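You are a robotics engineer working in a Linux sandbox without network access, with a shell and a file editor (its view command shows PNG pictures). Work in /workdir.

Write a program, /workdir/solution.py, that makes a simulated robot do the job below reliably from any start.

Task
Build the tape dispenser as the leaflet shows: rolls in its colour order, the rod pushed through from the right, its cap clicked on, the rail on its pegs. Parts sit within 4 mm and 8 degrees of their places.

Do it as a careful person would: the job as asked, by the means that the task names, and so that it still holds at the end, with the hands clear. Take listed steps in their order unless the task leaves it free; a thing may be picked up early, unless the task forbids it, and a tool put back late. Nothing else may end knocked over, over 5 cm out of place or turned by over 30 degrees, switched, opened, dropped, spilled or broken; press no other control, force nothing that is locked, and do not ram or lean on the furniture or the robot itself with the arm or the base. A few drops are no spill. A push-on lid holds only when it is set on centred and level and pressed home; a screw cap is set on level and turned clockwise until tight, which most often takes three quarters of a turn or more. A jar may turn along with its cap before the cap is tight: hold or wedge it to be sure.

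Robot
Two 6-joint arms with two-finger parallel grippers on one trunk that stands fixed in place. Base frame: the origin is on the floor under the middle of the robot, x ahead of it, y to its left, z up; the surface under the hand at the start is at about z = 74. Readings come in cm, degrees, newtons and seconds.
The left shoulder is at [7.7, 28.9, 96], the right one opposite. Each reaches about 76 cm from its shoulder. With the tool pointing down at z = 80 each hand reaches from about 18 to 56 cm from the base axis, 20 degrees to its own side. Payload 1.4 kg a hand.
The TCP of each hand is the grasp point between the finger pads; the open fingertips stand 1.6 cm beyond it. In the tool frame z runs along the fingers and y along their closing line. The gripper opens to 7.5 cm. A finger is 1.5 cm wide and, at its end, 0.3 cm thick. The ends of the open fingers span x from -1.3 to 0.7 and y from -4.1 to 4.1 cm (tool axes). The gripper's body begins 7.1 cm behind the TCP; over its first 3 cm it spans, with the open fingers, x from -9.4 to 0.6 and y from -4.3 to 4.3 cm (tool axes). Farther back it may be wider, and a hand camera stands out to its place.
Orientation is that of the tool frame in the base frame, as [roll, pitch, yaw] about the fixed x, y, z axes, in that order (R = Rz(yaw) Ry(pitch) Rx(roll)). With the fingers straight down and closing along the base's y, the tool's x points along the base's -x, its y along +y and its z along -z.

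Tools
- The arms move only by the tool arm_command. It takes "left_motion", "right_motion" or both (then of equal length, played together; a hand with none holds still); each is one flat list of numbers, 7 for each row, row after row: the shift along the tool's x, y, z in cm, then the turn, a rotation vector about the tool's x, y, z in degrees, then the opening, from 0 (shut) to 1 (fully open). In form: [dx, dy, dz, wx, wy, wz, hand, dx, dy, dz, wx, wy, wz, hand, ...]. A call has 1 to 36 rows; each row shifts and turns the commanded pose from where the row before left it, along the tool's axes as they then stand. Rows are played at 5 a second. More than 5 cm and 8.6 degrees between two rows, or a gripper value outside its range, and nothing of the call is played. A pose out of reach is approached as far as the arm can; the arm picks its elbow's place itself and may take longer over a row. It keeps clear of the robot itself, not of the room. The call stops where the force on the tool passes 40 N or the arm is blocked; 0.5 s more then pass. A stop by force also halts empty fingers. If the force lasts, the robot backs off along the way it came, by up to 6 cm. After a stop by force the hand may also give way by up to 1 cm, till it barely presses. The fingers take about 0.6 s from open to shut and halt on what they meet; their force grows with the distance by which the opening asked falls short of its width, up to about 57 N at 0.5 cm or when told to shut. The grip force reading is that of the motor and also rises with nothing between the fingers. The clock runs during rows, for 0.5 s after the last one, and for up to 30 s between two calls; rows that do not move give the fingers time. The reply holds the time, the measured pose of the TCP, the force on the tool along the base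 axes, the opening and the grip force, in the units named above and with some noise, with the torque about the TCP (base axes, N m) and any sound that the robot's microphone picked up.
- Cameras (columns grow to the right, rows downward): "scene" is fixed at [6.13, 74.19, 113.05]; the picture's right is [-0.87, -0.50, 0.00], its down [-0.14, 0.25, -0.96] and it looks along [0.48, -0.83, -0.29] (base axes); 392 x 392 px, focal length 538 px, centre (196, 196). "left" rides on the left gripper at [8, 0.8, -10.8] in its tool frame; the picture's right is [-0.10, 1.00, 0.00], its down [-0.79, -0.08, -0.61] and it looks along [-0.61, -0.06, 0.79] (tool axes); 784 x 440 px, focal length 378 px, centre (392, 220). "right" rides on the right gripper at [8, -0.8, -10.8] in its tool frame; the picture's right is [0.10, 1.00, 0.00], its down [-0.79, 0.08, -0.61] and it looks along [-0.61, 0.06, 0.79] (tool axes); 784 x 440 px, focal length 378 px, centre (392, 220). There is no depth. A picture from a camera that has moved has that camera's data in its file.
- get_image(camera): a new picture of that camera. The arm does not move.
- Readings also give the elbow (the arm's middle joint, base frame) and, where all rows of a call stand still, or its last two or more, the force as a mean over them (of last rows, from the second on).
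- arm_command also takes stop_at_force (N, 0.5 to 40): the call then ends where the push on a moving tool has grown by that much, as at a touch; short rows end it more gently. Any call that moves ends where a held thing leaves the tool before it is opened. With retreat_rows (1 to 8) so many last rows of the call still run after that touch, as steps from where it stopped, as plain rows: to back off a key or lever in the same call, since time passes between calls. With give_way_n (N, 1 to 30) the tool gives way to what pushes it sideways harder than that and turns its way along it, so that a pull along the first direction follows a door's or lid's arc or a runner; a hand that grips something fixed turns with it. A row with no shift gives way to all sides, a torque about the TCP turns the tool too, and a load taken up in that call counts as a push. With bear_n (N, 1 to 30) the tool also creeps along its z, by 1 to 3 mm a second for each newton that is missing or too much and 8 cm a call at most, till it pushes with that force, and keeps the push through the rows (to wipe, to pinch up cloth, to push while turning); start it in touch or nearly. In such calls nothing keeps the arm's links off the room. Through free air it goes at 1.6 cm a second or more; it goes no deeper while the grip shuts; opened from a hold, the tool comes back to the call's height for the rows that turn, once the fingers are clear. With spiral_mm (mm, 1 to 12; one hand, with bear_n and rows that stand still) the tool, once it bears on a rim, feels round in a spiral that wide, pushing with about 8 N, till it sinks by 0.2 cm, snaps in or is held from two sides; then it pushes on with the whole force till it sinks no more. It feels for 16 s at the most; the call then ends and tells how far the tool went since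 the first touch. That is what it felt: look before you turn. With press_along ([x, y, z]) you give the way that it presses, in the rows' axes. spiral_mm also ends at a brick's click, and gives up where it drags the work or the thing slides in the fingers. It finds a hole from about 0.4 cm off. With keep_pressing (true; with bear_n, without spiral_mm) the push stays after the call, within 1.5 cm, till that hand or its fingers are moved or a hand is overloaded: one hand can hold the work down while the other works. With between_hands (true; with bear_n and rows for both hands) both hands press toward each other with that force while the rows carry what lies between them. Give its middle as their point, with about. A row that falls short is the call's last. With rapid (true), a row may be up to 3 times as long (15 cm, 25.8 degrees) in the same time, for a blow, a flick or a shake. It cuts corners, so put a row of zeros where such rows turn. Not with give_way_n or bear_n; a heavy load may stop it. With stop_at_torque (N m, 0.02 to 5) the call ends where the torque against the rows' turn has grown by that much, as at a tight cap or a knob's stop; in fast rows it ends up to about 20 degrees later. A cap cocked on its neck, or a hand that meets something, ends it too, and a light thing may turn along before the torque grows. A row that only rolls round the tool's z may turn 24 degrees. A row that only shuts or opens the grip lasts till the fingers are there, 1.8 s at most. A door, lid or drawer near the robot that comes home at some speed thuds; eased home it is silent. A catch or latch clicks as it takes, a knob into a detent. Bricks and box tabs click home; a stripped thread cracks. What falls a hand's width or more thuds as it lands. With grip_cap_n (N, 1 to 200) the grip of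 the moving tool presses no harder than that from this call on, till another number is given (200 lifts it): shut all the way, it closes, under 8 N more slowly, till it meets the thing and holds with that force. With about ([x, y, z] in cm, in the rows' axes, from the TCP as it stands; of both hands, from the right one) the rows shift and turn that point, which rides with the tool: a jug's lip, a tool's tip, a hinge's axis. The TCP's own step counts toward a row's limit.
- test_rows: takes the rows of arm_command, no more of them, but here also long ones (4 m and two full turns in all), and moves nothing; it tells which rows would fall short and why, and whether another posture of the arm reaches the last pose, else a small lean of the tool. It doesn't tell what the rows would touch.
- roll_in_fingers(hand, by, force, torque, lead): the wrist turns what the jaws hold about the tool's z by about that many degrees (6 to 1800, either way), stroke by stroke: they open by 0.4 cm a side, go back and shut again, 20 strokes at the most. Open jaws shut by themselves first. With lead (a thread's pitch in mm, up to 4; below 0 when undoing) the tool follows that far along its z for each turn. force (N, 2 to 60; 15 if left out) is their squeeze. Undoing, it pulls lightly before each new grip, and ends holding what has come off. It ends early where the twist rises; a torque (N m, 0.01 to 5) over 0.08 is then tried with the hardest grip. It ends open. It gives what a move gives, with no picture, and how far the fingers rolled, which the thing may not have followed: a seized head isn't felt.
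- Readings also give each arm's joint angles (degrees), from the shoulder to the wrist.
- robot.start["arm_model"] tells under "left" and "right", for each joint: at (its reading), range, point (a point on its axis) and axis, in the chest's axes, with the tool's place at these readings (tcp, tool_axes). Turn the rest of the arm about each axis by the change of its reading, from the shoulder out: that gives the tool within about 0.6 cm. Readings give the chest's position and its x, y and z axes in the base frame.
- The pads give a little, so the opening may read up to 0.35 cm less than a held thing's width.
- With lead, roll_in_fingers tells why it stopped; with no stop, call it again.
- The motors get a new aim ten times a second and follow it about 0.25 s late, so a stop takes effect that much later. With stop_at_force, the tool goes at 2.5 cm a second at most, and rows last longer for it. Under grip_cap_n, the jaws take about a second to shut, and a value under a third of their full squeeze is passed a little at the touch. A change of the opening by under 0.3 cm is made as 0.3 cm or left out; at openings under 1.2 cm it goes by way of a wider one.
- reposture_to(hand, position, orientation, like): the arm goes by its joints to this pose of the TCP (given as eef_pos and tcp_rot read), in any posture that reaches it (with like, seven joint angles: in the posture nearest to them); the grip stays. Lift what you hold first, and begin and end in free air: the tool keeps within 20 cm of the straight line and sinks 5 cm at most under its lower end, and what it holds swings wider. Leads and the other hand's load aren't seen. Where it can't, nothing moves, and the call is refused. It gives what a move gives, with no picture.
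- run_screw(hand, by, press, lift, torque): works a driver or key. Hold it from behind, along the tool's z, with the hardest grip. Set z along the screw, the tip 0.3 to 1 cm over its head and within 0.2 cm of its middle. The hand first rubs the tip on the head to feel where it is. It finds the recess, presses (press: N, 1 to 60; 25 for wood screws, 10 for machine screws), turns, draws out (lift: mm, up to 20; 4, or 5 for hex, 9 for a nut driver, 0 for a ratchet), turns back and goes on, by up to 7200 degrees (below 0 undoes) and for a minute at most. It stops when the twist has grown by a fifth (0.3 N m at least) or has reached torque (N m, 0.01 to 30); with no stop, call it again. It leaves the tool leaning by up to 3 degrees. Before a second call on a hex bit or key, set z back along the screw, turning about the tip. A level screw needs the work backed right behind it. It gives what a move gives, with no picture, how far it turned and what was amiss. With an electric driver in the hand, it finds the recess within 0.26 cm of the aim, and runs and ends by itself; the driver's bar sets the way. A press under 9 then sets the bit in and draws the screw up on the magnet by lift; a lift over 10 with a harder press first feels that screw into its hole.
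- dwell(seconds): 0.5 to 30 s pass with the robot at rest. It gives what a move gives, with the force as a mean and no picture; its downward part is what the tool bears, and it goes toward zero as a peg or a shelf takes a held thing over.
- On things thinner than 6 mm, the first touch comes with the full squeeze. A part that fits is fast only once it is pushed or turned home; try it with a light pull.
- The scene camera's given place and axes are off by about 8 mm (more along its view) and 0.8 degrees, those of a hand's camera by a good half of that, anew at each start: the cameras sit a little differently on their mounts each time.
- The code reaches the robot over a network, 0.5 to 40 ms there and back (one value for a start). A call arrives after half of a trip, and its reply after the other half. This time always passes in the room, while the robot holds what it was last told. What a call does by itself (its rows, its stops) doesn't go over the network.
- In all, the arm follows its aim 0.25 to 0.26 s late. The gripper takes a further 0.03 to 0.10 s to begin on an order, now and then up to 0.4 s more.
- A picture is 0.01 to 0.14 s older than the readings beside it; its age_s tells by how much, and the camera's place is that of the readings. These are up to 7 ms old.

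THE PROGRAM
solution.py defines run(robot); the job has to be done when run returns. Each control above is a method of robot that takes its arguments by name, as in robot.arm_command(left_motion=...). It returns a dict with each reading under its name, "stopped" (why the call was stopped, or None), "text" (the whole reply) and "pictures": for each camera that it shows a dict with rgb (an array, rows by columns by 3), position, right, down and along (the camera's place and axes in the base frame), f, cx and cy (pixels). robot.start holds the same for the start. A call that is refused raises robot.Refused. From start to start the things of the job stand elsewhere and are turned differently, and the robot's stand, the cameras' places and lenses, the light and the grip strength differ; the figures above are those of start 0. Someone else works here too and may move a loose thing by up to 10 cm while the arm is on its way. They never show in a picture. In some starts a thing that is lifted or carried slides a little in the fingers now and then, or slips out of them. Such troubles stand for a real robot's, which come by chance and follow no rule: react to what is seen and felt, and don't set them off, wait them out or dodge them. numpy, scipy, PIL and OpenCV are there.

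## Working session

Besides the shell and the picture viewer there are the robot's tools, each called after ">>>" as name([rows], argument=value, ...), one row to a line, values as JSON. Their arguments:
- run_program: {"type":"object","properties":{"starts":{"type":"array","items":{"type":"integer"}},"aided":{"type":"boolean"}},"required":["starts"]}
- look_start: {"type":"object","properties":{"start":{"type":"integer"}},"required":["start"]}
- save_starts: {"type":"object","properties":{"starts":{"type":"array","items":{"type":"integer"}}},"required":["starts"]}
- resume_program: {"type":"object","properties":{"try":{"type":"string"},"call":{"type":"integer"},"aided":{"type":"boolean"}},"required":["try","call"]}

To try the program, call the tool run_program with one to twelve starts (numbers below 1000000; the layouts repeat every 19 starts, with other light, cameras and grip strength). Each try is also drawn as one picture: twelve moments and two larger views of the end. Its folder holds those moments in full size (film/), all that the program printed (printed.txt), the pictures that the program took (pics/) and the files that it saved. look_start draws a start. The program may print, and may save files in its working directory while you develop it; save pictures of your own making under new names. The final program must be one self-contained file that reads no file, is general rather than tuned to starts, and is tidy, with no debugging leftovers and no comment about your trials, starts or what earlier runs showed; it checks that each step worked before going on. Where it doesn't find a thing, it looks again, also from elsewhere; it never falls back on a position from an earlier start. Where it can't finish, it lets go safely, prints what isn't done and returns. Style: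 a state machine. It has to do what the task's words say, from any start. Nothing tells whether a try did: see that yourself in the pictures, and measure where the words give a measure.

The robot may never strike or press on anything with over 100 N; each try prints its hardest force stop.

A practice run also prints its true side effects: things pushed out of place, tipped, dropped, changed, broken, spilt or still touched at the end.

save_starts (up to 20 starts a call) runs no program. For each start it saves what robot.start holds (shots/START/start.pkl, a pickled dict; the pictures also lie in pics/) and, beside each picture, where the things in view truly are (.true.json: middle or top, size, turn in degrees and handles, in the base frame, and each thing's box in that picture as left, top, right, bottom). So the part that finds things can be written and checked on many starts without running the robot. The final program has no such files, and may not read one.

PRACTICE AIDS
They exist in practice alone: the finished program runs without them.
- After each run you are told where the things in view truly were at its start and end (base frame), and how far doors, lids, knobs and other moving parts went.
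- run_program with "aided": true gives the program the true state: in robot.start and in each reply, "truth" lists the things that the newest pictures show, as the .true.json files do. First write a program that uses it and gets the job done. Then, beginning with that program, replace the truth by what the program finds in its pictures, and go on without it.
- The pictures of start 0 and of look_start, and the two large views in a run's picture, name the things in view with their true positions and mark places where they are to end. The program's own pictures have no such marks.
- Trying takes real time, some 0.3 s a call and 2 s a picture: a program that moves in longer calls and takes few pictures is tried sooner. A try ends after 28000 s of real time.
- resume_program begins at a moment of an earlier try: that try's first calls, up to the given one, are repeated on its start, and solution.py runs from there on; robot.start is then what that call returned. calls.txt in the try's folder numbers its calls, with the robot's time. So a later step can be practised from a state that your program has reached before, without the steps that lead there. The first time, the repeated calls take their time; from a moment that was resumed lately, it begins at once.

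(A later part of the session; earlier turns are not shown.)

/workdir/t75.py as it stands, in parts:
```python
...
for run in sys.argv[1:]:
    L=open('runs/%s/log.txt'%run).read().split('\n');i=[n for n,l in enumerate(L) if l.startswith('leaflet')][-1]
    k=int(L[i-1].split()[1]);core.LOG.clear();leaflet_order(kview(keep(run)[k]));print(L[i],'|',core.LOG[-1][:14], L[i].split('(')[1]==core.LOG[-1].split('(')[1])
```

```bash
cd /workdir && cat src/f_arm.py
```

```text
# ---------------------------------------------------------------- one arm

FRICTION = np.array([0.23, 0.65, 0.56, 0.35, 0.43, 0.45])   # degrees by which each joint trails its aim
STIFFNESS = np.array([80.0, 80, 80, 11, 10, 10])            # N m per radian
FLEX = 0.022                                                 # cm for each newton that the motors do not see
PLAY = 0.15
BOARD_GUESS = (36.0, 0.0, 74.8)


def tool_axes(yaw=0.0, pitch=0.0, roll=0.0):
    """Fingers down with the camera on the near side, then leaned forward, sideways and turned."""
    return spin(Z, yaw) @ spin(X, roll) @ spin(Y, 180 - pitch)


def eased(count):
    return (1 - np.cos(np.pi * np.arange(1, count + 1) / count)) / 2


class Lag:
    """By how many degrees each joint trails its aim: a bias from loads, and friction against its motion."""

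    SCATTER = np.array([0.05] * 3 + [0.0027] * 3)   # of the tool, from one stop to the next

    def __init__(self):
        self.bias, self.friction = np.zeros(6), FRICTION.copy()
        self.cov = np.diag(np.repeat([0.5, 0.12], 6)) ** 2

    def at(self, lead):
        return self.bias + self.friction * lead

    def lead(self, lag):
        return np.clip((lag - self.bias) / self.friction, -1, 1)

    def doubt(self, bias, friction=0.0):
        self.cov = self.cov + np.diag(np.repeat([bias, friction], 6)) ** 2

    def learn(self, lead, lag, jacobian):
        """Takes in the lag of the joints that were sliding when a move ended."""
        spread = np.linalg.pinv(jacobian) * self.SCATTER
        scatter, sliding = spread @ spread.T, np.abs(lead) == 1
        self.cov[:6, :6] += 0.2 * scatter
        H = np.c_[np.eye(6), np.diag(lead)][sliding]
        gain = self.cov @ H.T @ np.linalg.inv(H @ self.cov @ H.T + (scatter + 0.002 * np.eye(6))[sliding][:, sliding])
        step = gain @ (lag - self.at(lead))[sliding]
        self.bias, self.friction = self.bias + step[:6], np.clip(self.friction + step[6:], 0.3 * FRICTION, 2.5 * FRICTION)
        self.cov = self.cov - gain @ H @ self.cov


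def send(paths, **options):
    """Plays joint aims and openings on one arm or both; tells why the motion was cut short, if it was."""
    arms = list(paths)
    for first in range(0, len(paths[arms[0]]), 36):
        pieces = {arm: path[first:first + 36] for arm, path in paths.items()}
        reply = arms[0].robot.arm_command(**{arm.hand + "_motion": arm.rows(pieces[arm]) for arm in arms}, **options)
        for arm in arms:
            arm.aim, arm.opening = pieces[arm][-1]
            arm.read(reply)
        for arm in arms: TRACE.append(dict(hand=arm.hand, aims=np.array([p[0] for p in paths[arm][first:first + 36]]), q=arm.q, bias=np.c_[arm.lag.bias, arm.lag.friction], f=reply[arm.hand + "_wrist_force"], t=reply[arm.hand + "_ft_torque"], load=arm.load and arm.load.name, time=reply["time"], text=reply["text"], J=arm.kin.jacobian(arm.q)))  #dev
        if reply["stopped"] or "short" in reply["text"]:
            note("STOP", reply["stopped"], reply["text"][:200])  #dev
            for arm in arms:
                arm.resync()
            return reply["stopped"] or "fell short"
    return None


class Arm:
    """A hand with its camera. Poses are the true ones, in the board's frame."""

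    def __init__(self, robot, hand):
        self.robot, self.hand, self.side = robot, hand, 1 if hand == "left" else -1
        self.kin = Kinematics(robot.start, hand)
        self.cal = Calibration(self.kin, BOARD_GUESS)
        self.q, self.slack, self.mount, self.lag = None, np.zeros(6), None, Lag()
        self.load, self.hold, self.grasp, self.origin = None, None, None, None
        self.read(robot.start)
        self.aim, self.opening = self.q, min(self.width, OPEN)

    def read(self, reply):
        roll, pitch, yaw = reply[self.hand + "_tcp_rot"]
        self.reading = shift(*reply[self.hand + "_eef_pos"]) @ spin(Z, yaw) @ spin(Y, pitch) @ spin(X, roll)
        rounded, q = np.array(reply[self.hand + "_joint angles"])[JOINTS], self.kin.inverse(self.reading)
        q = rounded if q is None or np.abs(q - rounded).max() > 3 else q
        if self.q is not None:
            self.slack = np.clip(self.slack + (q - self.q) / PLAY, -1, 1)
        self.q, self.reply, self.width = q, reply, reply[self.hand + "_gripper_width"]

    def resync(self):
        self.aim = self.q + self.lag.at(0)
        self.lag.doubt(0.5)

    @property
    def pose(self):
        return self.cal.pose(self.q, self.slack)

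    def joints(self, pose):
        """Motor angles for a pose, or None if it is not well within reach."""
        q = self.cal.joints(pose)
        if q is None or q[2] < 18 or (q < self.kin.limits[:, 0] + 3).any() or (q > self.kin.limits[:, 1] - 3).any():
            return None
        return q

    def strain(self, q):
        """How awkward a posture is: 0 when easy, about 1 near a limit."""
        room = np.minimum(q - self.kin.limits[:, 0], self.kin.limits[:, 1] - q)
        return (np.maximum(1 - room / 20, 0) ** 2).sum() + max((55 - q[2]) / 37, 0) ** 2

    def solids(self, q=None, width=None):
        """The hand and the forearm."""
        q = self.q if q is None else q
        tool, points, axes = self.kin.chain(q)
        along = unit(points[3] - points[2])
        forearm = inverse(tool) @ frame(np.array([along, axes[2], cross(along, axes[2])]).T, points[3])
        pose = self.cal.pose(q, self.slack)
        return hand_solids(pose, self.width if width is None else width) + [(FOREARM, pose @ forearm)]

    def rows(self, path):
        numbers, before = [], self.aim
        for aim, opening in path:
            step = inverse(self.kin.forward(before)) @ self.kin.forward(aim)
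            numbers += [*step[:3, 3], *np.degrees(rotvec(step[:3, :3])), min(max(opening / OPEN, 0), 1)]
            before = aim
        return [float(n) for n in numbers]

    def play(self, aims, opening=None, **options):
        opening = self.opening if opening is None else opening
        return send({self: [(aim, opening) for aim in aims]}, **options)

    def led(self, path):
        """Aims that run ahead of a joint path by as much as each joint trails, and the joints' last directions."""
        lead, aims = self.lag.lead(self.aim - self.q), []
        for before, q in zip([self.q, *path], path):
            lead = np.clip(lead + (q - before) / 0.08, -1, 1)
            aims.append(q + self.lag.at(lead))
        return aims, lead

    def follow(self, path, opening=None, free=True, **options):
        """Moves along a joint path and comes to rest. A move in free air teaches the lag."""
        start, (aims, lead) = self.q, self.led(path)
        stopped = self.play(aims + aims[-1:], opening, **options)
        way = np.abs(self.q - start).max()
        self.lag.doubt(min(0.01 + 0.015 * way, 0.4), min(0.005 + 0.003 * way, 0.06))
        if free and not stopped:
            driven = ((path[-1] - np.array([start, *path])) * lead).max(0) > 0.7
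            self.lag.learn(lead * driven, self.aim - self.q, self.kin.jacobian(self.q))
            if not self.load and np.abs(self.lag.bias).max() > 2.5:   # more than any sag: a stop has put the aim off
                self.aim, self.lag.bias = self.aim - self.lag.bias, np.zeros(6)
        return stopped

    def swing(self, *goals, opening=None, speed=16.0):
        """Moves every joint evenly to its goal, from one posture to the next."""
        path = []
        for start, goal in zip((self.q, *goals), goals):
            poses = [self.kin.forward(start + s * (goal - start)) for s in np.linspace(0, 1, 7)]
            far, angle = 6 * np.max([apart(a, b) for a, b in zip(poses, poses[1:])], axis=0)
            path += [start + s * (goal - start) for s in eased(int(np.pi / 2 * max(far * 5 / speed, angle / 7)) + 2)]
        return self.follow(path, opening)

    def through(self, poses):
        """The joint path through poses, of which the first is about the present one."""
        path = [self.cal.joints(pose, self.slack) for pose in poses]
        if any(q is None for q in path):
            raise Trouble("a move is out of reach")
        return [q + (self.q - path[0]) * s for q, s in zip(path, np.linspace(1, 0, len(path)))][1:]

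    def line(self, goal, speed=4.0, opening=None, **options):
        return self.follow(self.through([self.pose, *between(self.pose, goal, speed)]), opening, **options)

    def reach(self, goal, tolerance):
        """Goes straight to a pose in free air, again if a load makes the hand fall short of it."""
        for _ in range(4):
            if apart(self.pose, goal)[0] > tolerance:
                self.line(goal)

    def arrive(self, goal, way=-1.5 * Z):
        """Comes to a pose along a way, with a run-up for every joint: only that makes the stop repeatable."""
        start, end = (self.cal.joints(pose) for pose in (shift(*-way) @ goal, goal))
        if start is None or end is None:
            raise Trouble("a move is out of reach")
        side = np.where(end - start > -0.2, 1, -1)
        run, end = side * np.maximum(np.abs(end - start), 1.0), self.cal.joints(goal, side)
        back = end - run - self.q
        path = [self.q + s * back for s in eased(int(np.abs(back).max() / 2) + 2)]
        return self.follow(path + [end - s * run for s in np.linspace(1, 0, 5)])

    def grip(self, opening, force=200):
        self.play([self.aim], opening, grip_cap_n=force)

    def picture(self):
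        view = View(self.robot.get_image(camera=self.hand)["pictures"][self.hand])
        if self.mount is None:
            self.find_mount(view)
        return view

    def find_mount(self, view):
        """Where the camera truly sits on the hand, from the outline of the open fingers."""
        view.pose = inverse(self.reading) @ view.given
        fit = Fit(finger_outline(self.width), np.eye(4), [0.45] * 3 + [0.4] * 3, [view])
        if fit.support > 0.8:
            self.mount = inverse(fit.pose) @ view.pose

    def look(self, free=True):
        """A picture with the camera's true pose. In free air it also teaches the calibration."""
        view, back = self.picture(), inverse(self.mount)
        view.stand(self.pose, self.mount, self.width)
        fix = grid_fix(view, view.pose)
        if fix is not None:
            fix = self.whole_cells(view, fix)
        if fix is not None:
            view.stand(fix @ back, self.mount, self.width)
            view.fixed = True
            if free:
                self.cal.learn(self.q, self.slack, view.tool)
            self.cal.pin(self.q, self.slack, view.tool)
        return view

    def whole_cells(self, view, fix):
        """Settles which grid cells are in view, by the calibration and by the board's rims."""
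        cells = [None, None]
        for _ in range(2 if self.cal.anchor is not None else 0):
            steps = [range(-2, 3) if cell is None else [cell] for cell in cells]
            options = [shift(GRID * i, GRID * j) @ fix for i, j in itertools.product(*steps)]
            misfit = self.cal.misfit(self.q, self.slack, [T @ inverse(self.mount) for T in options])
            best, second = np.sort([*misfit, np.inf])[:2]
            if best < 60 and second > 2 * best + 10:
                return options[misfit.argmin()]
            cells = edge_cells(view, fix)
        cells = edge_cells(view, fix)
        return None if None in cells else shift(GRID * cells[0], GRID * cells[1]) @ fix


class Push:
    """A hand that bears along a line through a point of its tool, with the give of its joints made up for."""

    def __init__(self, arm, origin, point, way):
        self.arm, self.origin, self.point, self.way = arm, origin, np.asarray(point, float), way
        self.force, self.trim = 0.0, np.zeros(6)

    @property
    def depth(self):
        """How far the hand has come beyond its origin."""
        return self.way @ (apply(self.arm.pose, self.point) - apply(self.origin, self.point)) - FLEX * self.force

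    def posture(self, depth):
        q = self.arm.cal.joints(shift(*(depth + FLEX * self.force) * self.way) @ self.origin, self.arm.slack)
        if q is None:
            raise Trouble("a push is out of reach")
        return q

    def give(self, q):
        """The degrees by which each joint gives under one newton."""
        way = self.way @ self.arm.cal.robot[:3, :3]
        lever = self.arm.kin.forward(q)[:3, :3] @ self.point
        return np.degrees(np.degrees(np.r_[way, cross(lever, way)] @ self.arm.kin.jacobian(q)) / 100 / STIFFNESS)

    def path(self, depth):
        """Rows toward a depth, which also take out what the hand is off its line."""
        arm, q = self.arm, self.posture(depth)
        self.trim = 0.8 * self.trim + 0.6 * (self.posture(self.depth) - arm.q)
        goal = q + arm.lag.at(0) + self.force * self.give(q) + self.trim
        return [(arm.aim + s * (goal - arm.aim), arm.opening) for s in (1 / 3, 2 / 3, 1)]


class Weight(Push):
    """A push that holds a thing down; how deep the hand is tells nothing about the work."""

    depth = 0.0


class Press:
    """One hand drives along its line while the other, if there is one, stands its ground against it."""

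    def __init__(self, driver, anvil=None, balance=0.0):
        self.driver, self.anvil, self.balance = driver, anvil, balance
        self.snapped, self.force, self.short = False, 0.0, 0.0

    @property
    def backed(self):
        return self.anvil.depth if self.anvil else 0.0

    def step(self, depth):
        paths = {self.driver.arm: self.driver.path(depth)}
        if self.anvil:
            self.anvil.force = self.driver.force + self.balance
            paths[self.anvil.arm] = self.anvil.path(0)
        stopped, leeway = send(paths), 4 + self.driver.force / 4
        self.balance = np.clip(self.balance - 1.6 * self.backed, -leeway, leeway)
        self.snapped |= any(sound in self.driver.arm.reply["text"] for sound in ("snap", "click"))
        note("  vice %.1f %.1f  %.2f %.2f" % (self.driver.force, self.balance, self.driver.depth, self.backed), *[(difference(shift(*p.depth * p.way) @ p.origin, p.arm.pose) * [1, 1, 1, 57, 57, 57])[[0, 2, 3, 5]] for p in (self.driver, self.anvil) if p], self.driver.arm.reply[self.driver.arm.hand + "_wrist_force"], "SNAP" * self.snapped)  #dev
        if stopped:
            self.driver.force = self.balance = 0.0
        return stopped

    def close(self, depth, rate, most, known=0.0):
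        """Presses on to a depth, a snap or the most force, then eases off; notes that force and how far it stayed short.

        The force grows by up to that rate in each step in which the hand falls behind, and faster
        while it is under one that is known to be needed.
        """
        driver = self.driver
        for _ in range(100):
            before = driver.depth
            if self.step(min(before + 0.8, depth + 0.3 - self.backed)):
                break
            if driver.depth + self.backed > depth or self.snapped or driver.force > most:
                break
            gain = max(rate, (known - driver.force) / 2)
            driver.force = max(driver.force + gain * max(1 - (driver.depth - before) / 0.6, -1.5), 0)
        reached, balance = driver.depth, self.balance
        self.force, self.short = driver.force, depth - reached - self.backed
        note("pressed %d steps %.1f N short %.2f" % (_, self.force, self.short), self.snapped)  #dev
        tru(driver.arm, "end")  #dev
        for share in np.linspace(1, 0, int(self.force / 5) + 2)[1:]:
            driver.force, self.balance = share * self.force, share * balance
            if self.step(reached):
                break
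        for push in filter(None, (driver, self.anvil)):
            push.arm.lag.doubt(0.5)
```

```bash
cd /workdir && grep -H TROUBLE runs/05[7-9]*/log.txt runs/06*/log.txt | sed 's/runs\///;s/\/log.txt//' ; cat src/a_head.py
```

```text
057_start42:TROUBLE set_cap the cap does not slide onto the rod
057_start44:TROUBLE set_divider the divider does not sit in its place
057_start44:TROUBLE set_roll the pink roll does not sit in its place
057_start44:TROUBLE survey the pink roll is not to be seen
057_start44:TROUBLE survey the pink roll is not to be seen
057_start44:TROUBLE survey the pink roll is not to be seen
057_start44:TROUBLE survey the pink roll is not to be seen
057_start53:TROUBLE set_cap the cap does not slide onto the rod
057_start56:TROUBLE set_divider the divider cannot be held steady over its place
058_start44:TROUBLE set_roll forced
058_start44:TROUBLE aim_rod the rod misses the first hole
058_start44:TROUBLE survey a pose is out of reach
058_start44:TROUBLE survey a pose is out of reach
058_start44:TROUBLE survey a pose is out of reach
058_start44:TROUBLE survey a pose is out of reach
059_start44:TROUBLE aim_rod the rod misses the first hole
060_start46:TROUBLE push_rod the fingers did not get round the divider
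060_start48:TROUBLE set_divider the divider cannot be held steady over its place
060_start49:TROUBLE place_base the base is not where it was
061_start59:TROUBLE place_base the base is not in the fingers
061_start59:TROUBLE set_roll the right arm was stopped on its way: stopped in row 23 (right hand): the held thing left the tool; the commanded pose is now the measured one
061_start59:TROUBLE survey the yellow roll is not to be seen
061_start59:TROUBLE survey the yellow roll is not to be seen
061_start59:TROUBLE survey the yellow roll is not to be seen
061_start59:TROUBLE survey the yellow roll is not to be seen
061_start70:TROUBLE set_cap the cap is not where it was
061_start71:TROUBLE aim_rod the base is not where it was
063_start77:TROUBLE push_rod the fingers did not get round the divider
064_start82:TROUBLE place_base the base is not in the fingers
064_start82:TROUBLE place_base the base is not in the fingers
064_start84:TROUBLE set_divider the left arm was stopped on its way: stopped in row 33 (left hand): the held thing left the tool; the commanded pose is now the measured one
064_start89:TROUBLE set_divider the divider is not where it was
"""Builds the washi tape dispenser from its leaflet with two soft arms.

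All lengths are in cm. Work is done in the frame of the blue board: origin in the middle of
its top, x away from the robot, y to the left. The board's printed grid gives the true pose
of a hand camera in every picture, and the parts are located by fitting their outlines.
"""
import collections
import contextlib
import itertools

import cv2
import numpy as np
from scipy.spatial import ConvexHull

EYE = np.eye(3)
X, Y, Z = EYE


np.set_printoptions(precision=2, suppress=True, linewidth=200)  #dev
LOG, KEEP, TRACE = [], [], []  #dev
def note(*a): LOG.append(" ".join("%.2f" % x if isinstance(x, float) else str(x) for x in a))  #dev
class Trouble(Exception):
    """A step did not work; the state machine looks again and decides what to do."""


# ---------------------------------------------------------------- geometry

def cross(a, b):
    return np.array([a[1] * b[2] - a[2] * b[1], a[2] * b[0] - a[0] * b[2], a[0] * b[1] - a[1] * b[0]])


def unit(v):
    return v / max(np.linalg.norm(v), 1e-12)


def turn(w):
    """Rotation matrix of a rotation vector in radians."""
    return cv2.Rodrigues(np.asarray(w, float))[0]


def rotvec(R):
    w = np.array([R[2, 1] - R[1, 2], R[0, 2] - R[2, 0], R[1, 0] - R[0, 1]]) / 2
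    s, c = np.linalg.norm(w), (np.trace(R) - 1) / 2
    if s < 1e-3 and c < 0:
        return cv2.Rodrigues(np.ascontiguousarray(R))[0].ravel()
    return w * (np.arctan2(s, c) / s if s > 1e-9 else 1.0)


def frame(R=EYE, p=(0, 0, 0)):
    T = np.eye(4)
    T[:3, :3], T[:3, 3] = R, p
    return T


def shift(x=0.0, y=0.0, z=0.0):
    return frame(p=(x, y, z))


def spin(axis, degrees):
    return frame(turn(np.asarray(axis) * np.radians(degrees)))


def flat(x, y, yaw, z=0.0):
    return shift(x, y, z) @ spin(Z, yaw)


def inverse(T):
    return frame(T[:3, :3].T, -T[:3, :3].T @ T[:3, 3])


def apply(T, points):
    return np.asarray(points, float) @ T[:3, :3].T + T[:3, 3]


def difference(A, B):
    """Shift and rotation vector, in the outer axes, that take pose A to pose B."""
    return np.concatenate([B[:3, 3] - A[:3, 3], rotvec(B[:3, :3] @ A[:3, :3].T)])


def nudge(T, d):
    return frame(turn(d[3:]) @ T[:3, :3], T[:3, 3] + d[:3])


def apart(A, B):
    """Distance in cm and angle in degrees between two poses."""
    d = difference(A, B)
    return np.linalg.norm(d[:3]), np.degrees(np.linalg.norm(d[3:]))


def between(A, B, speed):
    """Poses on the straight way from A to B, one for each row of a move at that speed in cm/s."""
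    way, (far, angle) = difference(A, B), apart(A, B)
    return [nudge(A, s * way) for s in np.linspace(0, 1, int(max(far * 5 / speed, angle / 4)) + 2)[1:]]


def yaw_of(T):
    return np.degrees(np.arctan2(-T[0, 1], T[1, 1]))


def levelled(T):
    """The pose turned about its own y axis till its x axis is level."""
    return T @ spin(Y, np.degrees(np.arctan2(T[2, 0], T[2, 2])))


def wrap(degrees, period=360.0):
    return (degrees + period / 2) % period - period / 2


def angle_about(axis, a, b):
    return np.arctan2(axis @ cross(a, b), a @ b - (a @ axis) * (b @ axis))


def square_up(M):
    u, _, v = np.linalg.svd(np.asarray(M, float))
    return u @ v


def box(x, y, z):
    return np.array(list(itertools.product(x, y, z)), float)


def ring(radius, y, count=24, centre=(0.0, 0.0)):
    """Points of a circle about an axis along y."""
    a = np.arange(count) * 2 * np.pi / count
    return np.c_[centre[0] + radius * np.cos(a), np.full(count, y), centre[1] + radius * np.sin(a)]


def drum(radius, y0, y1, count=24):
    return np.vstack([ring(radius, y0, count), ring(radius, y1, count)])


class Solid:
    """A convex body."""

    def __init__(self, points):
        points = np.asarray(points, float)
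        hull = ConvexHull(points)
        self.points = points[hull.vertices]
        self.planes = np.unique(hull.equations.round(5), axis=0)
        self.centre = self.points.mean(0)
        self.radius = np.linalg.norm(self.points - self.centre, axis=1).max()
        edges = [points[hull.simplices[i, k - 1]] - points[hull.simplices[i, k - 2]]
                 for i, row in enumerate(hull.neighbors) for k, j in enumerate(row)
                 if hull.equations[i, :3] @ hull.equations[j, :3] < 0.9999]
        directions = []
        for edge in map(unit, sorted(edges, key=lambda e: -e @ e)):
            if len(directions) < 6 and all(abs(edge @ d) < 0.999 for d in directions):
                directions.append(edge)
        self.directions = np.array(directions)

    def gap(self, other, pose):
        """Lower bound of the distance to another body at a pose in this one's frame; negative in overlap."""
        R = pose[:3, :3]
        crossed = np.cross(self.directions[:, None], other.directions @ R.T).reshape(-1, 3)
        lengths = np.linalg.norm(crossed, axis=1)
        points = apply(pose, other.points)
        axes = np.vstack([self.planes[:, :3], other.planes[:, :3] @ R.T, unit(points.mean(0) - self.centre),
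                          crossed[lengths > 0.05] / lengths[lengths > 0.05, None]])
        mine, theirs = self.points @ axes.T, points @ axes.T
        return max((theirs.min(0) - mine.max(0)).max(), (mine.min(0) - theirs.max(0)).max())

    def blocks(self, eye, points, margin):
        """Which of the sight lines from the eye to the points pass through the body."""
        height = self.planes[:, :3] @ eye + self.planes[:, 3] - margin
        rate = (points - eye) @ self.planes[:, :3].T
        t = -height / np.where(np.abs(rate) < 1e-9, 1e-9, rate)
        enter = np.where(rate < 0, t, 0).max(1)
        leave = np.where(rate >= 0, t, 1).min(1)
        return enter < leave


def clearance(these, those, enough=3.0):
    """The least distance between two lists of (solid, pose), or `enough` if it is more."""
    if not these or not those:
        return enough
    a, b = (np.array([[*apply(T, s.centre), s.radius] for s, T in group]) for group in (these, those))
    bounds = np.linalg.norm(a[:, None, :3] - b[:, :3], axis=2) - a[:, None, 3] - b[:, 3]
    least = enough
    for i, j in zip(*np.unravel_index(np.argsort(bounds, axis=None), bounds.shape)):
        if bounds[i, j] >= least:
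            break
        relative = inverse(these[i][1]) @ those[j][1]
        for one, other, T in ((these[i][0], those[j][0], relative), (those[j][0], these[i][0], inverse(relative))):
            if (one.planes @ np.r_[apply(T, other.centre), 1]).max() - other.radius >= least:
                break
        else:
            least = min(least, these[i][0].gap(those[j][0], relative))
    return least
```

```bash
cd /workdir && cat src/h_scene.py src/g_find.py src/e_parts.py
```

```text
# ---------------------------------------------------------------- the scene

LEAFLET_FOOT, LEAFLET_LEAN = 19.0, 0.5
LEAFLET = Solid([(x + LEAFLET_LEAN * z, y, z) for x in (LEAFLET_FOOT, 32) for y in (-32, 30) for z in (-1, 29)])
BESIDE = [Solid(box((-17, 32), (side * 47, side * 75), (-1, 6))) for side in (1, -1)]
TRUNK = [Solid(box((-20, 13), (-45, 45), (60, 89))), Solid(box((-20, 10), (-45, 45), (89, 105)))]


def lowest(bodies):
    return min(apply(T, solid.points)[:, 2].min() for solid, T in bodies)


def highest(bodies):
    return max(apply(T, solid.points)[:, 2].max() for solid, T in bodies)


class Scene:
    """Both arms and what is known of the things round them."""

    def __init__(self, robot):
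        self.left, self.right = self.arms = Arm(robot, "left"), Arm(robot, "right")
        self.racks, self.leaflet = [], shift()
        self.base = Part("base", BASE, BASE_RESTS, guises=[spin(Z, 180)])
        rolled = [spin(Z, yaw) @ spin(Y, angle) for angle in (0, 15, 30) for yaw in (0, 180)][1:]
        self.rolls = [Part(colour + " roll", roll_shape(colour), ROLL_RESTS, rolled, rack=(2.4, 2.8, 1.3), laid=1)
                      for colour in ROLL_COLOURS]
        self.rod = Part("rod", ROD, ROD_RESTS, rack=(1.0, 8.0, 1.4), laid=1)
        self.cap = Part("cap", CAP, CAP_RESTS, guises=[spin(Z, a) for a in (90, 180, 270)], rack=(1.3, 1.3, 0.7))
        self.dividers = [Part("divider", DIVIDER, DIVIDER_RESTS, [spin(Z, 180)], rack=(3.2, 0.9, 0.95), laid=2)
                         for _ in SLOTS]
        self.rail = Part("rail", RAIL, RAIL_RESTS, [spin(Z, 180)])
        for part in (*self.rolls, self.rod, self.cap):
            part.round = True
        self.parts = [self.base, *self.rolls, self.rod, self.cap, *self.dividers, self.rail]

    def other(self, arm):
        return self.right if arm is self.left else self.left

    def bodies(self, without=(), racks=True):
        """The solids of all parts whose place is known, and of the racks."""
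        return [body for part in self.parts if part.pose is not None and part not in without
                for body in part.shape.at(part.pose)] + self.racks * racks

    def room(self, arm, q, width=None, load=None, alone=False, enough=2.0):
        """The clearance of an arm in a posture, with its load or with a given (part, hold)."""
        part, hold = load or (arm.load, arm.hold)
        *hand, forearm = arm.solids(q, width)
        hand += part.shape.at(arm.cal.pose(q, arm.slack) @ hold) if part else []
        fixed = [(LEAFLET, self.leaflet)] + [(solid, shift()) for solid in BESIDE]
        points = np.vstack([apply(T, solid.points) for solid, T in hand])
        least = clearance(hand + [forearm], self.bodies([part]) + fixed, min(enough, (points[:, 2] - ground(points)).min()))
        if not alone:
            least = clearance(hand + [forearm], self.other(arm).solids(), least + 2) - 2
        return clearance(hand, [(solid, arm.cal.robot) for solid in TRUNK], least + 1.5) - 1.5

    def height(self, arm, q):
        """How far the fingers or their load are over the mat."""
        tool = arm.cal.pose(q, arm.slack)
        return lowest(finger_solids(tool, arm.width) + (arm.load.shape.at(tool @ arm.hold) if arm.load else []))

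    def passable(self, arm, route, width, margin):
        """Whether the swings from posture to posture keep clear, and high except near their two ends."""
        ends = [(arm.kin.forward(q)[:3, 3], self.room(arm, q, width), self.height(arm, q)) for q in (route[0], route[-1])]
        for a, b in zip(route, route[1:]):
            far, angle = apart(arm.kin.forward(a), arm.kin.forward(b))
            for s in np.linspace(0, 1, int(far / 1.5 + angle / 6) + 3)[1:]:
                q, need, high = a + s * (b - a), margin, 9.5
                for tip, room, height in ends:
                    away = arm.kin.forward(q)[:3, 3] - tip
                    need = min(need, room - 0.25 + 0.15 * np.linalg.norm(away))
                    high = min(high, height - 2.5 + np.linalg.norm(away[:2]))
                if self.height(arm, q) < high or self.room(arm, q, width, enough=need + 0.1) < need:
                    return False
        return True

    def nearest(self, arm, pose):
        """A posture in free air at this pose, or as near to it as the arm reaches."""
        easy = apply(arm.cal.robot, (31, 26 * arm.side, 93))
        for s in np.linspace(0, 1, 11):
            q = arm.joints(frame(pose[:3, :3], pose[:3, 3] + s * (easy - pose[:3, 3])))
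            if q is not None and self.room(arm, q) > 1.5:
                return q
        return None

    def travel(self, arm, goal, opening=None):
        """Swings an arm to a posture, over whatever is in the way."""
        if goal is None:
            raise Trouble("a pose is out of reach")
        width = max(arm.width, opening or 0)
        here, there = arm.pose, arm.cal.pose(goal, arm.slack)
        routes, detours = [[]], []
        for height in (10.5, 14, 18):
            up, over = (self.nearest(arm, shift(z=max(height - self.height(arm, q), 0)) @ T)
                        for q, T in ((arm.q, here), (goal, there)))
            routes += [[up], [over], [up, over]]
            if up is not None and over is not None:
                halfway = shift(z=7) @ arm.cal.pose((up + over) / 2, arm.slack)
                detours += [[up, self.nearest(arm, pose), over] for pose in (halfway, self.parked(arm))]
        for margin, route in itertools.product((1.5, 0.8), routes + detours):
            if all(q is not None for q in route) and self.passable(arm, [arm.q, *route, goal], width, margin):
                stopped = arm.swing(*route, goal, opening=opening)
                if stopped:
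                    raise Trouble("the %s arm was stopped on its way: %s" % (arm.hand, stopped))
                return
        raise Trouble("the %s arm has no clear way" % arm.hand)

    def parked(self, arm):
        return arm.cal.robot @ shift(27, 36 * arm.side, 96) @ tool_axes(-30 * arm.side)

    def park(self, arm):
        q = self.nearest(arm, self.parked(arm))
        if q is None or np.abs(q - arm.q).max() > 5:
            self.travel(arm, q)

    def watch(self, arm, target, yaw, pitch, distance, origin=None):
        """Brings a camera to where it has a point of the base, or of another frame, in the clear part of its picture."""
        origin = self.base.pose if origin is None else origin
        axes = (origin @ tool_axes(yaw, pitch))[:3, :3]
        eye = apply(origin, target) - distance * axes @ arm.mount[:3, :3] @ unit(np.array([0, -0.3, 1]))
        self.travel(arm, self.nearest(arm, frame(axes, eye - axes @ arm.mount[:3, 3])), None if arm.load else 0)

    def spot(self, x, y, yaw=0.0):
        """A pose on the mat, given by its place before the robot."""
        return flat(*apply(self.left.cal.robot, (x, y, 0))[:2], yaw)

    def look(self, arm, free=True):
        view = arm.look(free)
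        view.fingers += self.other(arm).solids()
        KEEP.append(dict(jpg=cv2.imencode('.png', view.raw.astype(np.uint8))[1], f=view.f, pose=view.pose, fixed=view.fixed, tool=view.tool, width=arm.width, hand=arm.hand, parts=[p.pose for p in self.parts]))  #dev
        note('look', len(KEEP) - 1, arm.hand, view.fixed, arm.cal.rest[:3], arm.reply['time'])  #dev
        return view

    def fit(self, part, expected, spread, views, pivot=(0, 0, 0)):
        spread = np.array(spread) * [1, 1, 1, 1, not part.round, 1]
        riders = [rider for rider in self.parts if rider.seat is not None and part is self.base]
        others = self.bodies([part, *riders]) + [body for rider in riders for body in rider.shape.at(expected @ rider.seat)]
        return Fit(part.shape, expected, spread, views, others, pivot)

    def book(self, part, pose):
        part.pose = pose
        if part.seat is not None:
            part.seat = inverse(self.base.pose) @ pose

    def set_base(self, pose):
        self.base.pose = pose
        for part in self.parts:
            if part.seat is not None:
                part.pose = None if pose is None else pose @ part.seat

    def best_guise(self, part, guess, spread, views):
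        return max((self.fit(part, guess @ guise, spread, views) for guise in part.guises),
                   key=lambda fit: (fit.support - 0.6) * fit.count if fit.support > 0.6 else fit.support - 0.6)

    def lost(self):
        return [part for part in self.parts if part.pose is None and part.seat is None]

    def search(self, views, least, margin):
        """Finds in these pictures the parts whose place is not known; each find explains what it hides.

        What can roll is also looked for within the margin round the board.
        """
        fresh = []
        for threshold in (0.75, 0.64, 0.6, least, least):
            for shape in dict.fromkeys(part.shape for part in self.lost()):
                fresh += self.search_shape(shape, views, threshold, margin)
                self.set_base(self.base.pose)
        for part in fresh:
            part.pose = self.fit(part, part.pose, np.array(part.spread) / 2, views).pose
            behind = (apply(part.pose, part.shape.points) @ (1, 0, -LEAFLET_LEAN)).max() - LEAFLET_FOOT
            self.leaflet = shift(x=np.clip(behind, self.leaflet[0, 3], 5))   # it stands behind what lies before it
        self.set_base(self.base.pose)

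    def search_shape(self, shape, views, threshold, margin):
        missing = [part for part in self.lost() if part.shape is shape]
        found, finds, part = [], [], missing[0]
        for unusual, (rest, yaws, spread) in enumerate(part.rests):
            count = (2 if unusual else 6) + 2 * len(missing)
            for guess in candidates(views, shape, rest, yaws, count, self.bodies(racks=False), margin * part.round):
                fit = self.best_guise(part, guess, spread, views)
                found += [(fit.support - 0.08 * bool(unusual), fit.pose, spread)] * (fit.count > 50)
        for support, pose, spread in sorted(found, key=lambda item: -item[0]):
            others = self.bodies([self.base] * int(pose[2, 3] > DECK + 1.2), racks=False)
            if missing and support > threshold and clearance(shape.at(pose), others, 0) > -0.25:
                finds.append(missing.pop())
                finds[-1].pose, finds[-1].spread, finds[-1].place = pose, spread, None
                note("found", part.name, pose[:3, 3], round(yaw_of(pose), 1), support, threshold)  #dev
        return finds


# ---------------------------------------------------------------- finding things

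CELL = 0.5
PRINTED_HUES = {"pink": 67, "yellow": 329, "green": 266, "blue": 183, "purple": 106}


def occupancy(views, points, colour):
    """For each point: it has that colour in the pictures that see it, and none shows the mat behind it."""
    total, count, empty = np.zeros((3, len(points)), np.float32)
    for view in views:
        uv, eye = view.project(points), view.pose[:3, 3]
        seen = sample(view.clear(), uv) * ((points - eye) @ view.pose[:3, 2] > 3)
        behind = eye + (points - eye) * eye[2] / np.maximum(eye[2] - points[:, 2:], 0.1)
        like_table = (colour == "wood") & (np.abs(behind[:, :2]) > BOARD).any(1)
        total += seen * view.likeness(colour, uv) * (1 - 0.4 * like_table)
        empty = np.maximum(empty, seen * view.likeness("mat", uv))
        count += seen
    return total / np.maximum(count, 1) * (1 - empty)


def template(shape, rest):
    """Weighted probes (point, colour, weight) inside and round a shape that lies in a resting pose."""
    probes = []
    for solid, colour in zip(shape.solids, shape.colours):
        points = apply(rest, solid.points)
        low, high = points.min(0), points.max(0)
        counts = np.clip((high - low) / 0.7, 1, np.clip((high - low) / 1.5, 2, 7)).astype(int)
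        xs, ys, zs = (np.linspace(a, b, 2 * count + 1)[1::2] for a, b, count in zip(low, high, counts))
        inside = box(xs, ys, zs)
        inside[:, :2] += (inside[:, :2] - (low + high)[:2] / 2) * 0.1
        zs = zs[len(zs) // 2:]
        around = np.vstack([box((low[0] - 1, high[0] + 1), ys, zs), box(xs, (low[1] - 1, high[1] + 1), zs)])
        probes += [(p, colour, 1 / len(inside)) for p in inside] + [(p, colour, -0.8 / len(around)) for p in around]
    return probes


def candidates(views, shape, rest, yaws, count, taken, margin):
    """The likeliest poses of a shape that rests on the board or within a margin round it, best first."""
    xs, ys = (np.arange(-half + CELL, half, CELL) for half in BOARD + margin)
    plane, layers, pad = box(xs, ys, (0,)), {}, 30
    plane[:, 2] = ground(plane)
    probes = template(shape, rest)
    for point, colour, _ in probes:
        key = colour, round(point[2] / CELL)
        if key not in layers:
            layers[key] = np.pad(occupancy(views, plane + key[1] * CELL * Z, colour).reshape(len(xs), len(ys)), pad)
    scores = np.zeros((len(yaws), len(xs), len(ys)), np.float32)
    for score, yaw in zip(scores, yaws):
        cells = np.rint(apply(spin(Z, yaw), [p for p, _, _ in probes]) / CELL).astype(int)
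        for (i, j, k), (_, colour, weight) in zip(cells + [pad, pad, 0], probes):
            score += weight / len(shape.colours) * layers[colour, k][i:i + len(xs), j:j + len(ys)]
    best, found = scores.max(0), []
    for points in (apply(pose, solid.points) for solid, pose in taken):
        if points[:, 2].max() > rest[2, 3] + 0.2:
            cv2.fillConvexPoly(best, cv2.convexHull(np.rint((points[:, 1::-1] - (ys[0], xs[0])) / CELL).astype(np.int32)), 0)
    while len(found) < count and best.max() > 0.15:
        i, j = np.unravel_index(best.argmax(), best.shape)
        found.append(frame(p=plane[i * len(ys) + j]) @ spin(Z, yaws[scores[:, i, j].argmax()]) @ rest)
        best[max(i - 3, 0):i + 4, max(j - 3, 0):j + 4] = 0
    return found


def leaflet_order(view):
    """The rolls' colours, left to right, as the leaflet's plan shows them between the rod's red ends; None if unclear."""
    red = cv2.morphologyEx((view.map("red") * view.clear() > 0.5).astype(np.uint8), cv2.MORPH_OPEN, square(3))
    _, _, stats, centres = cv2.connectedComponentsWithStats(red)
    shades = Shades(view.raw)
    shades, readings = np.dstack([shades.warm, shades.tint]), []
    for left, right in itertools.permutations(centres[1:][np.argsort(-stats[1:, 4])[:20]] + 0.5, 2):
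        along = right - left
        across, middles = along[::-1] * [1, -1], (left + right) / 2 - CRADLES[:, None] / 19.9 * along
        rightward = view.pose[:3, :2] @ along
        if -rightward[1] < max(50, 0.8 * np.linalg.norm(along)):
            continue
        paper = np.median(sample(shades, np.vstack([middles + k * across for k in (-0.4, -0.3, 0.3, 0.4)])), axis=0)
        warm, tint = (np.mean([sample(shades, middles + k * across) for k in (-0.05, 0, 0.05)], axis=0) - paper).T
        if np.hypot(warm, tint).min() > 0.15:
            hues = np.degrees(np.arctan2(tint, warm))
            readings += [(np.abs(wrap(hues - [PRINTED_HUES[colour] for colour in order])).max(), order)
                         for order in itertools.permutations(ROLL_COLOURS)]
    error, order = min(readings, default=(180, None))
    note("leaflet", error, order)  #dev
    return order if error < 25 else None


# ---------------------------------------------------------------- the hand and the parts

OPEN = 7.5
FINGER_BACK = [(0.57, 0.3, 1.45), (0.57, 0.36, 0.92), (0.57, 0.6, -0.18), (0.57, 0.73, -0.88), (0.57, 0.95, -1.58),
               (0.57, 1.4, -2.58), (0.57, 1.8, -3.58), (0.57, 2.2, -4.58), (0.57, 2.42, -5.08)]
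FINGER_BLADE = [(-0.68, 0.03, 1.5), (-1.08, 0.05, 1.12), (-1.53, 0.06, 0.59), (-2.18, 0.08, -0.03),
                (-2.73, 0.11, -0.73), (-3.38, 0.15, -1.38), (-4.08, 0.2, -2.23)]
FINGER = [[(x, y, z) for z, far, thick in levels for x, y in ((0.6, 0), (0.6, thick), (far, 0), (far, 0.3))]
          for levels in ([(1.6, -0.55, 0.3), (-1.2, -3.3, 0.8)], [(-1.2, -3.3, 0.8), (-5.2, -7.0, 2.5), (-7.1, -9.4, 2.6)])]
FINGER_SOLIDS = {side: [Solid(np.array(points) * [1, side, 1]) for points in FINGER] for side in (1, -1)}
PALM = Solid(box((-9.4, 0.65), (-5.6, 5.6), (-10.5, -6.5)))
WRIST = Solid(apply(shift(x=-4.4) @ spin(X, 90), drum(3.8, -22, -10, 8)))
FOREARM = Solid(box((-26, 4), (-4, 4), (-5, 5)))
CAMERA = Solid(np.vstack([box((7.0, 10.2), (-2, 2), (-13.4, -10)), box((-2,), (-1, 1), (-13.4, -11.5))]))


def finger_solids(tool, width):
    return [(solid, tool @ shift(y=side * width / 2)) for side in (1, -1) for solid in FINGER_SOLIDS[side]]


def hand_solids(tool, width):
    return finger_solids(tool, width) + [(PALM, tool), (WRIST, tool), (CAMERA, tool)]


def finger_outline(width):
    borders = []
    for side in (1, -1):
        back, blade = (np.array(path) * [1, side, 1] + side * width / 2 * Y for path in (FINGER_BACK, FINGER_BLADE))
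        borders += [(back[::-side], X), (blade[::side], -side * Y)]
    return Shape("dark", [PALM.points - 9 * Z], borders=borders, spacing=0.15)


def bores(radius, half, sides=(1, -1)):
    return [(closed(ring(radius, side * half)[::side]), side * Y) for side in sides]


# Every part's frame has y along the rod and z up, as the part sits in the finished dispenser.
DECK, PITCH, AXIS_X, AXIS_Z, PEG_X, PEG_Y = 2.6, 3.42, 1.2, 5.12, -3.6, 7.5
TOP, ROLL_Z = AXIS_Z + 3.7, 5.02
SLOTS = PITCH * (2.5 - np.arange(6))
CRADLES = PITCH * (2 - np.arange(5))
ROD_SEAT, CAP_SEAT, RAIL_SEAT = shift(AXIS_X, -0.3, AXIS_Z), shift(AXIS_X, 9.95, AXIS_Z), shift(PEG_X, 0, DECK + 1.3)

# How far a part can be from where it is expected, along (cm) and about (degrees) its own axes.
LEAN, HINGE = (0.12, 0.04, 0.1, 4, 0.5, 0.5), (0, 0, -3.1)   # a divider in its slot, and the point it leans about
STILL = (0.15, 0.15, 0, 0, 0, 0.7)                           # the base between two looks
THREADED = (0.1, 0.4, 0.15, 0.4, 0, 0.4)                     # the rod in the holes
CAPPED = (0.1, 0.5, 0.15, 4, 0, 2)                           # the cap on the rod
CARRIED = (0.3, 0.3, 0.3, 1.5, 0, 1.5)                       # the rod in the other hand
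CRADLED = (0.15, 0.25, 0.15, 2, 0, 2)                        # a roll between its dividers
SEATED = (0.1, 0.2, 0.1, 1.5, 1, 0.5)                        # any other part that is in its place


def base_shape():
    wings = [[(AXIS_X + side * x, y + d, DECK + z) for x, z in ((0.9, 0), (2.25, 1.25), (2.47, 1.0), (1.5, 0))
              for d in (-1.25, 1.25)] for y in CRADLES for side in (1, -1)]
    pegs = [box((PEG_X - 0.3, PEG_X + 0.3), (y - 0.3, y + 0.3), (DECK, 4.1)) for y in (PEG_Y, -PEG_Y)]
    rim, foot = DECK + 0.07, 0.18
    tops = ([(-1.75, -8.7), (-1.75, 8.7)], [(-1.75, 10), (-4.8, 10), (-4.8, -10), (-1.75, -10)],
            [(4.15, -10), (4.8, -10), (4.8, 10), (4.15, 10)])
    borders = [([(x, y, rim) for x, y in path], Z) for path in tops] + [([(-4.8, 10, foot), (-4.8, -10, foot)], -X)]
    for side in (1, -1):
        end = [(4.8, 10, rim), (4.8, 10, foot), (-4.8, 10, foot), (-4.8, 10, rim)]
        borders += [(np.array(end) * [side, side, 1], side * Y),
                    ([(AXIS_X + x * side, 10 * side, DECK - 0.02) for x in (2.9, -2.9)], Z)]
        borders += [([(AXIS_X + x * side, y + 0.35 * side, DECK) for x in (-0.8, 0.8)], Z) for y in SLOTS]
    return Shape("white", [box((-4.8, 4.8), (-10, 10), (0, DECK))] + wings + pegs, borders=borders)


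def divider_shape():
    corner = 1.4 * np.array([(np.cos(a), np.sin(a)) for a in np.radians(np.arange(0, 91, 18))]) + (1.4, 2.3)
    body = [(side * x, y, z) for x, z in [*corner, (2.8, -3.7)] for side in (1, -1) for y in (-0.25, 0.25)]
    return Shape("wood", [body], outlined=[0], borders=bores(0.6, 0.25), spacing=0.15)


def roll_shape(colour):
    return Shape(colour, [drum(2.2, -1.25, 1.25, 32)], outlined=[0], borders=bores(1.67, 1.25), spacing=0.2)


BASE, DIVIDER = base_shape(), divider_shape()
CAP = Shape("red", [np.vstack([drum(1.2, -1.1, 0.95), ring(1.05, 1.1)])],
            outlined=[0], borders=bores(0.5, 1.1, [-1, -1]), spacing=0.1)
RAIL = Shape("wood", [box((-0.7, 0.7), (-9, 9), (-1.3, 1.3)), box((-0.15, 0.15), (-8.8, 8.8), (1.3, 1.7))], outlined=[0])
ROD = Shape(("red", "steel"), [np.vstack([ring(1.05, -10.7), drum(1.2, -10.55, -8.52)]),
                               np.vstack([drum(0.5, -8.52, 10.1), ring(0.25, 10.7)])],
            outlined=[0, 1], spacing=0.2)
ROLL_COLOURS = ("pink", "yellow", "green", "blue", "purple")

# The ways in which each part can rest: its pose over the mat, the turns to try, and the error of such a guess.
HALF_TURN, FULL_TURN = np.arange(0, 180, 5), np.arange(0, 360, 5)
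BASE_RESTS = [(shift(), HALF_TURN, (0.7, 0.7, 0, 0, 0, 4))]
DIVIDER_RESTS = [(shift(z=3.7), (0,), (0.8, 0.4, 0.03, 0.5, 0, 2)),
                 (shift(z=3.7), HALF_TURN[::3], (0.5, 0.4, 0.05, 5, 0, 6)),
                 (shift(z=0.25) @ spin(X, 90), FULL_TURN[::3], (0.4, 0.01, 0.4, 0.2, 8, 0.2)),
                 (shift(z=1.0) @ spin(X, 90), FULL_TURN[::3], (0.4, 0.4, 0.4, 6, 8, 6)),
                 (shift(z=4.0) @ spin(X, 90), FULL_TURN[::3], (0.4, 0.4, 0.4, 8, 8, 8)),
                 (shift(z=5.7), HALF_TURN[::3], (0.5, 0.5, 0.5, 12, 3, 6))]
ROLL_RESTS = [(shift(z=2.4), (0,), (0.8, 0.4, 0.08, 0, 0, 3)),
              (shift(z=2.25), HALF_TURN[::3], (0.5, 0.4, 0.1, 0, 0, 9)),
              (shift(z=1.25) @ spin(X, 90), (0,), (0.4, 0.05, 0.4, 1, 0, 1)),
              (shift(z=2.2) @ spin(X, 90), (0,), (0.4, 0.5, 0.4, 15, 0, 15)),
              (shift(z=10.1) @ spin(X, 90), (0,), (0.4, 0.3, 0.4, 8, 0, 8))]
CAP_RESTS = [(shift(z=1.3), FULL_TURN[:18:3], (0.55, 0.4, 0.1, 0, 0, 12)),
             (shift(z=1.1) @ spin(X, 90), (0,), (0.4, 0.03, 0.4, 0, 0, 0))]
ROD_RESTS = [(shift(z=1.4), FULL_TURN, (0.5, 0.7, 0.02, 0.1, 0, 3)),
             (shift(z=0.87) @ spin(X, -2.1), FULL_TURN, (0.5, 0.7, 0.1, 1, 0, 3))]
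RAIL_RESTS = [(shift(z=1.3), HALF_TURN, (0.5, 0.7, 0, 0, 0, 3)),
              (shift(z=0.7) @ spin(Y, 90), FULL_TURN, (0, 0.7, 0.5, 3, 0, 0))]


class Part:
    """A part and what is known of it: its pose on the board and, once built in, its seat on the base.

    Twins are the turns that leave it the same; guises those that leave its outline the same.
    `laid` tells in which of its rests it is put on the bare mat.
    """

    def __init__(self, name, shape, rests, twins=(), guises=(), rack=None, laid=0):
        self.name, self.shape, self.rests, self.laid = name, shape, rests, rests[laid]
        self.rack = rack and box((-rack[0], rack[0]), (-rack[1], rack[1]), (0, rack[2]))
        self.twins, self.guises = [shift(), *twins], [shift(), *guises]
        self.pose, self.spread, self.seat, self.place, self.round = None, None, None, None, False

    def alike(self):
        """The poses that it may as well be said to have."""
        if self.round and abs(self.pose[2, 1]) > 0.7:
            return [self.pose @ spin(Y, angle) for angle in range(0, 360, 30)]
        return [(levelled(self.pose) if self.round else self.pose) @ twin for twin in self.twins]
```

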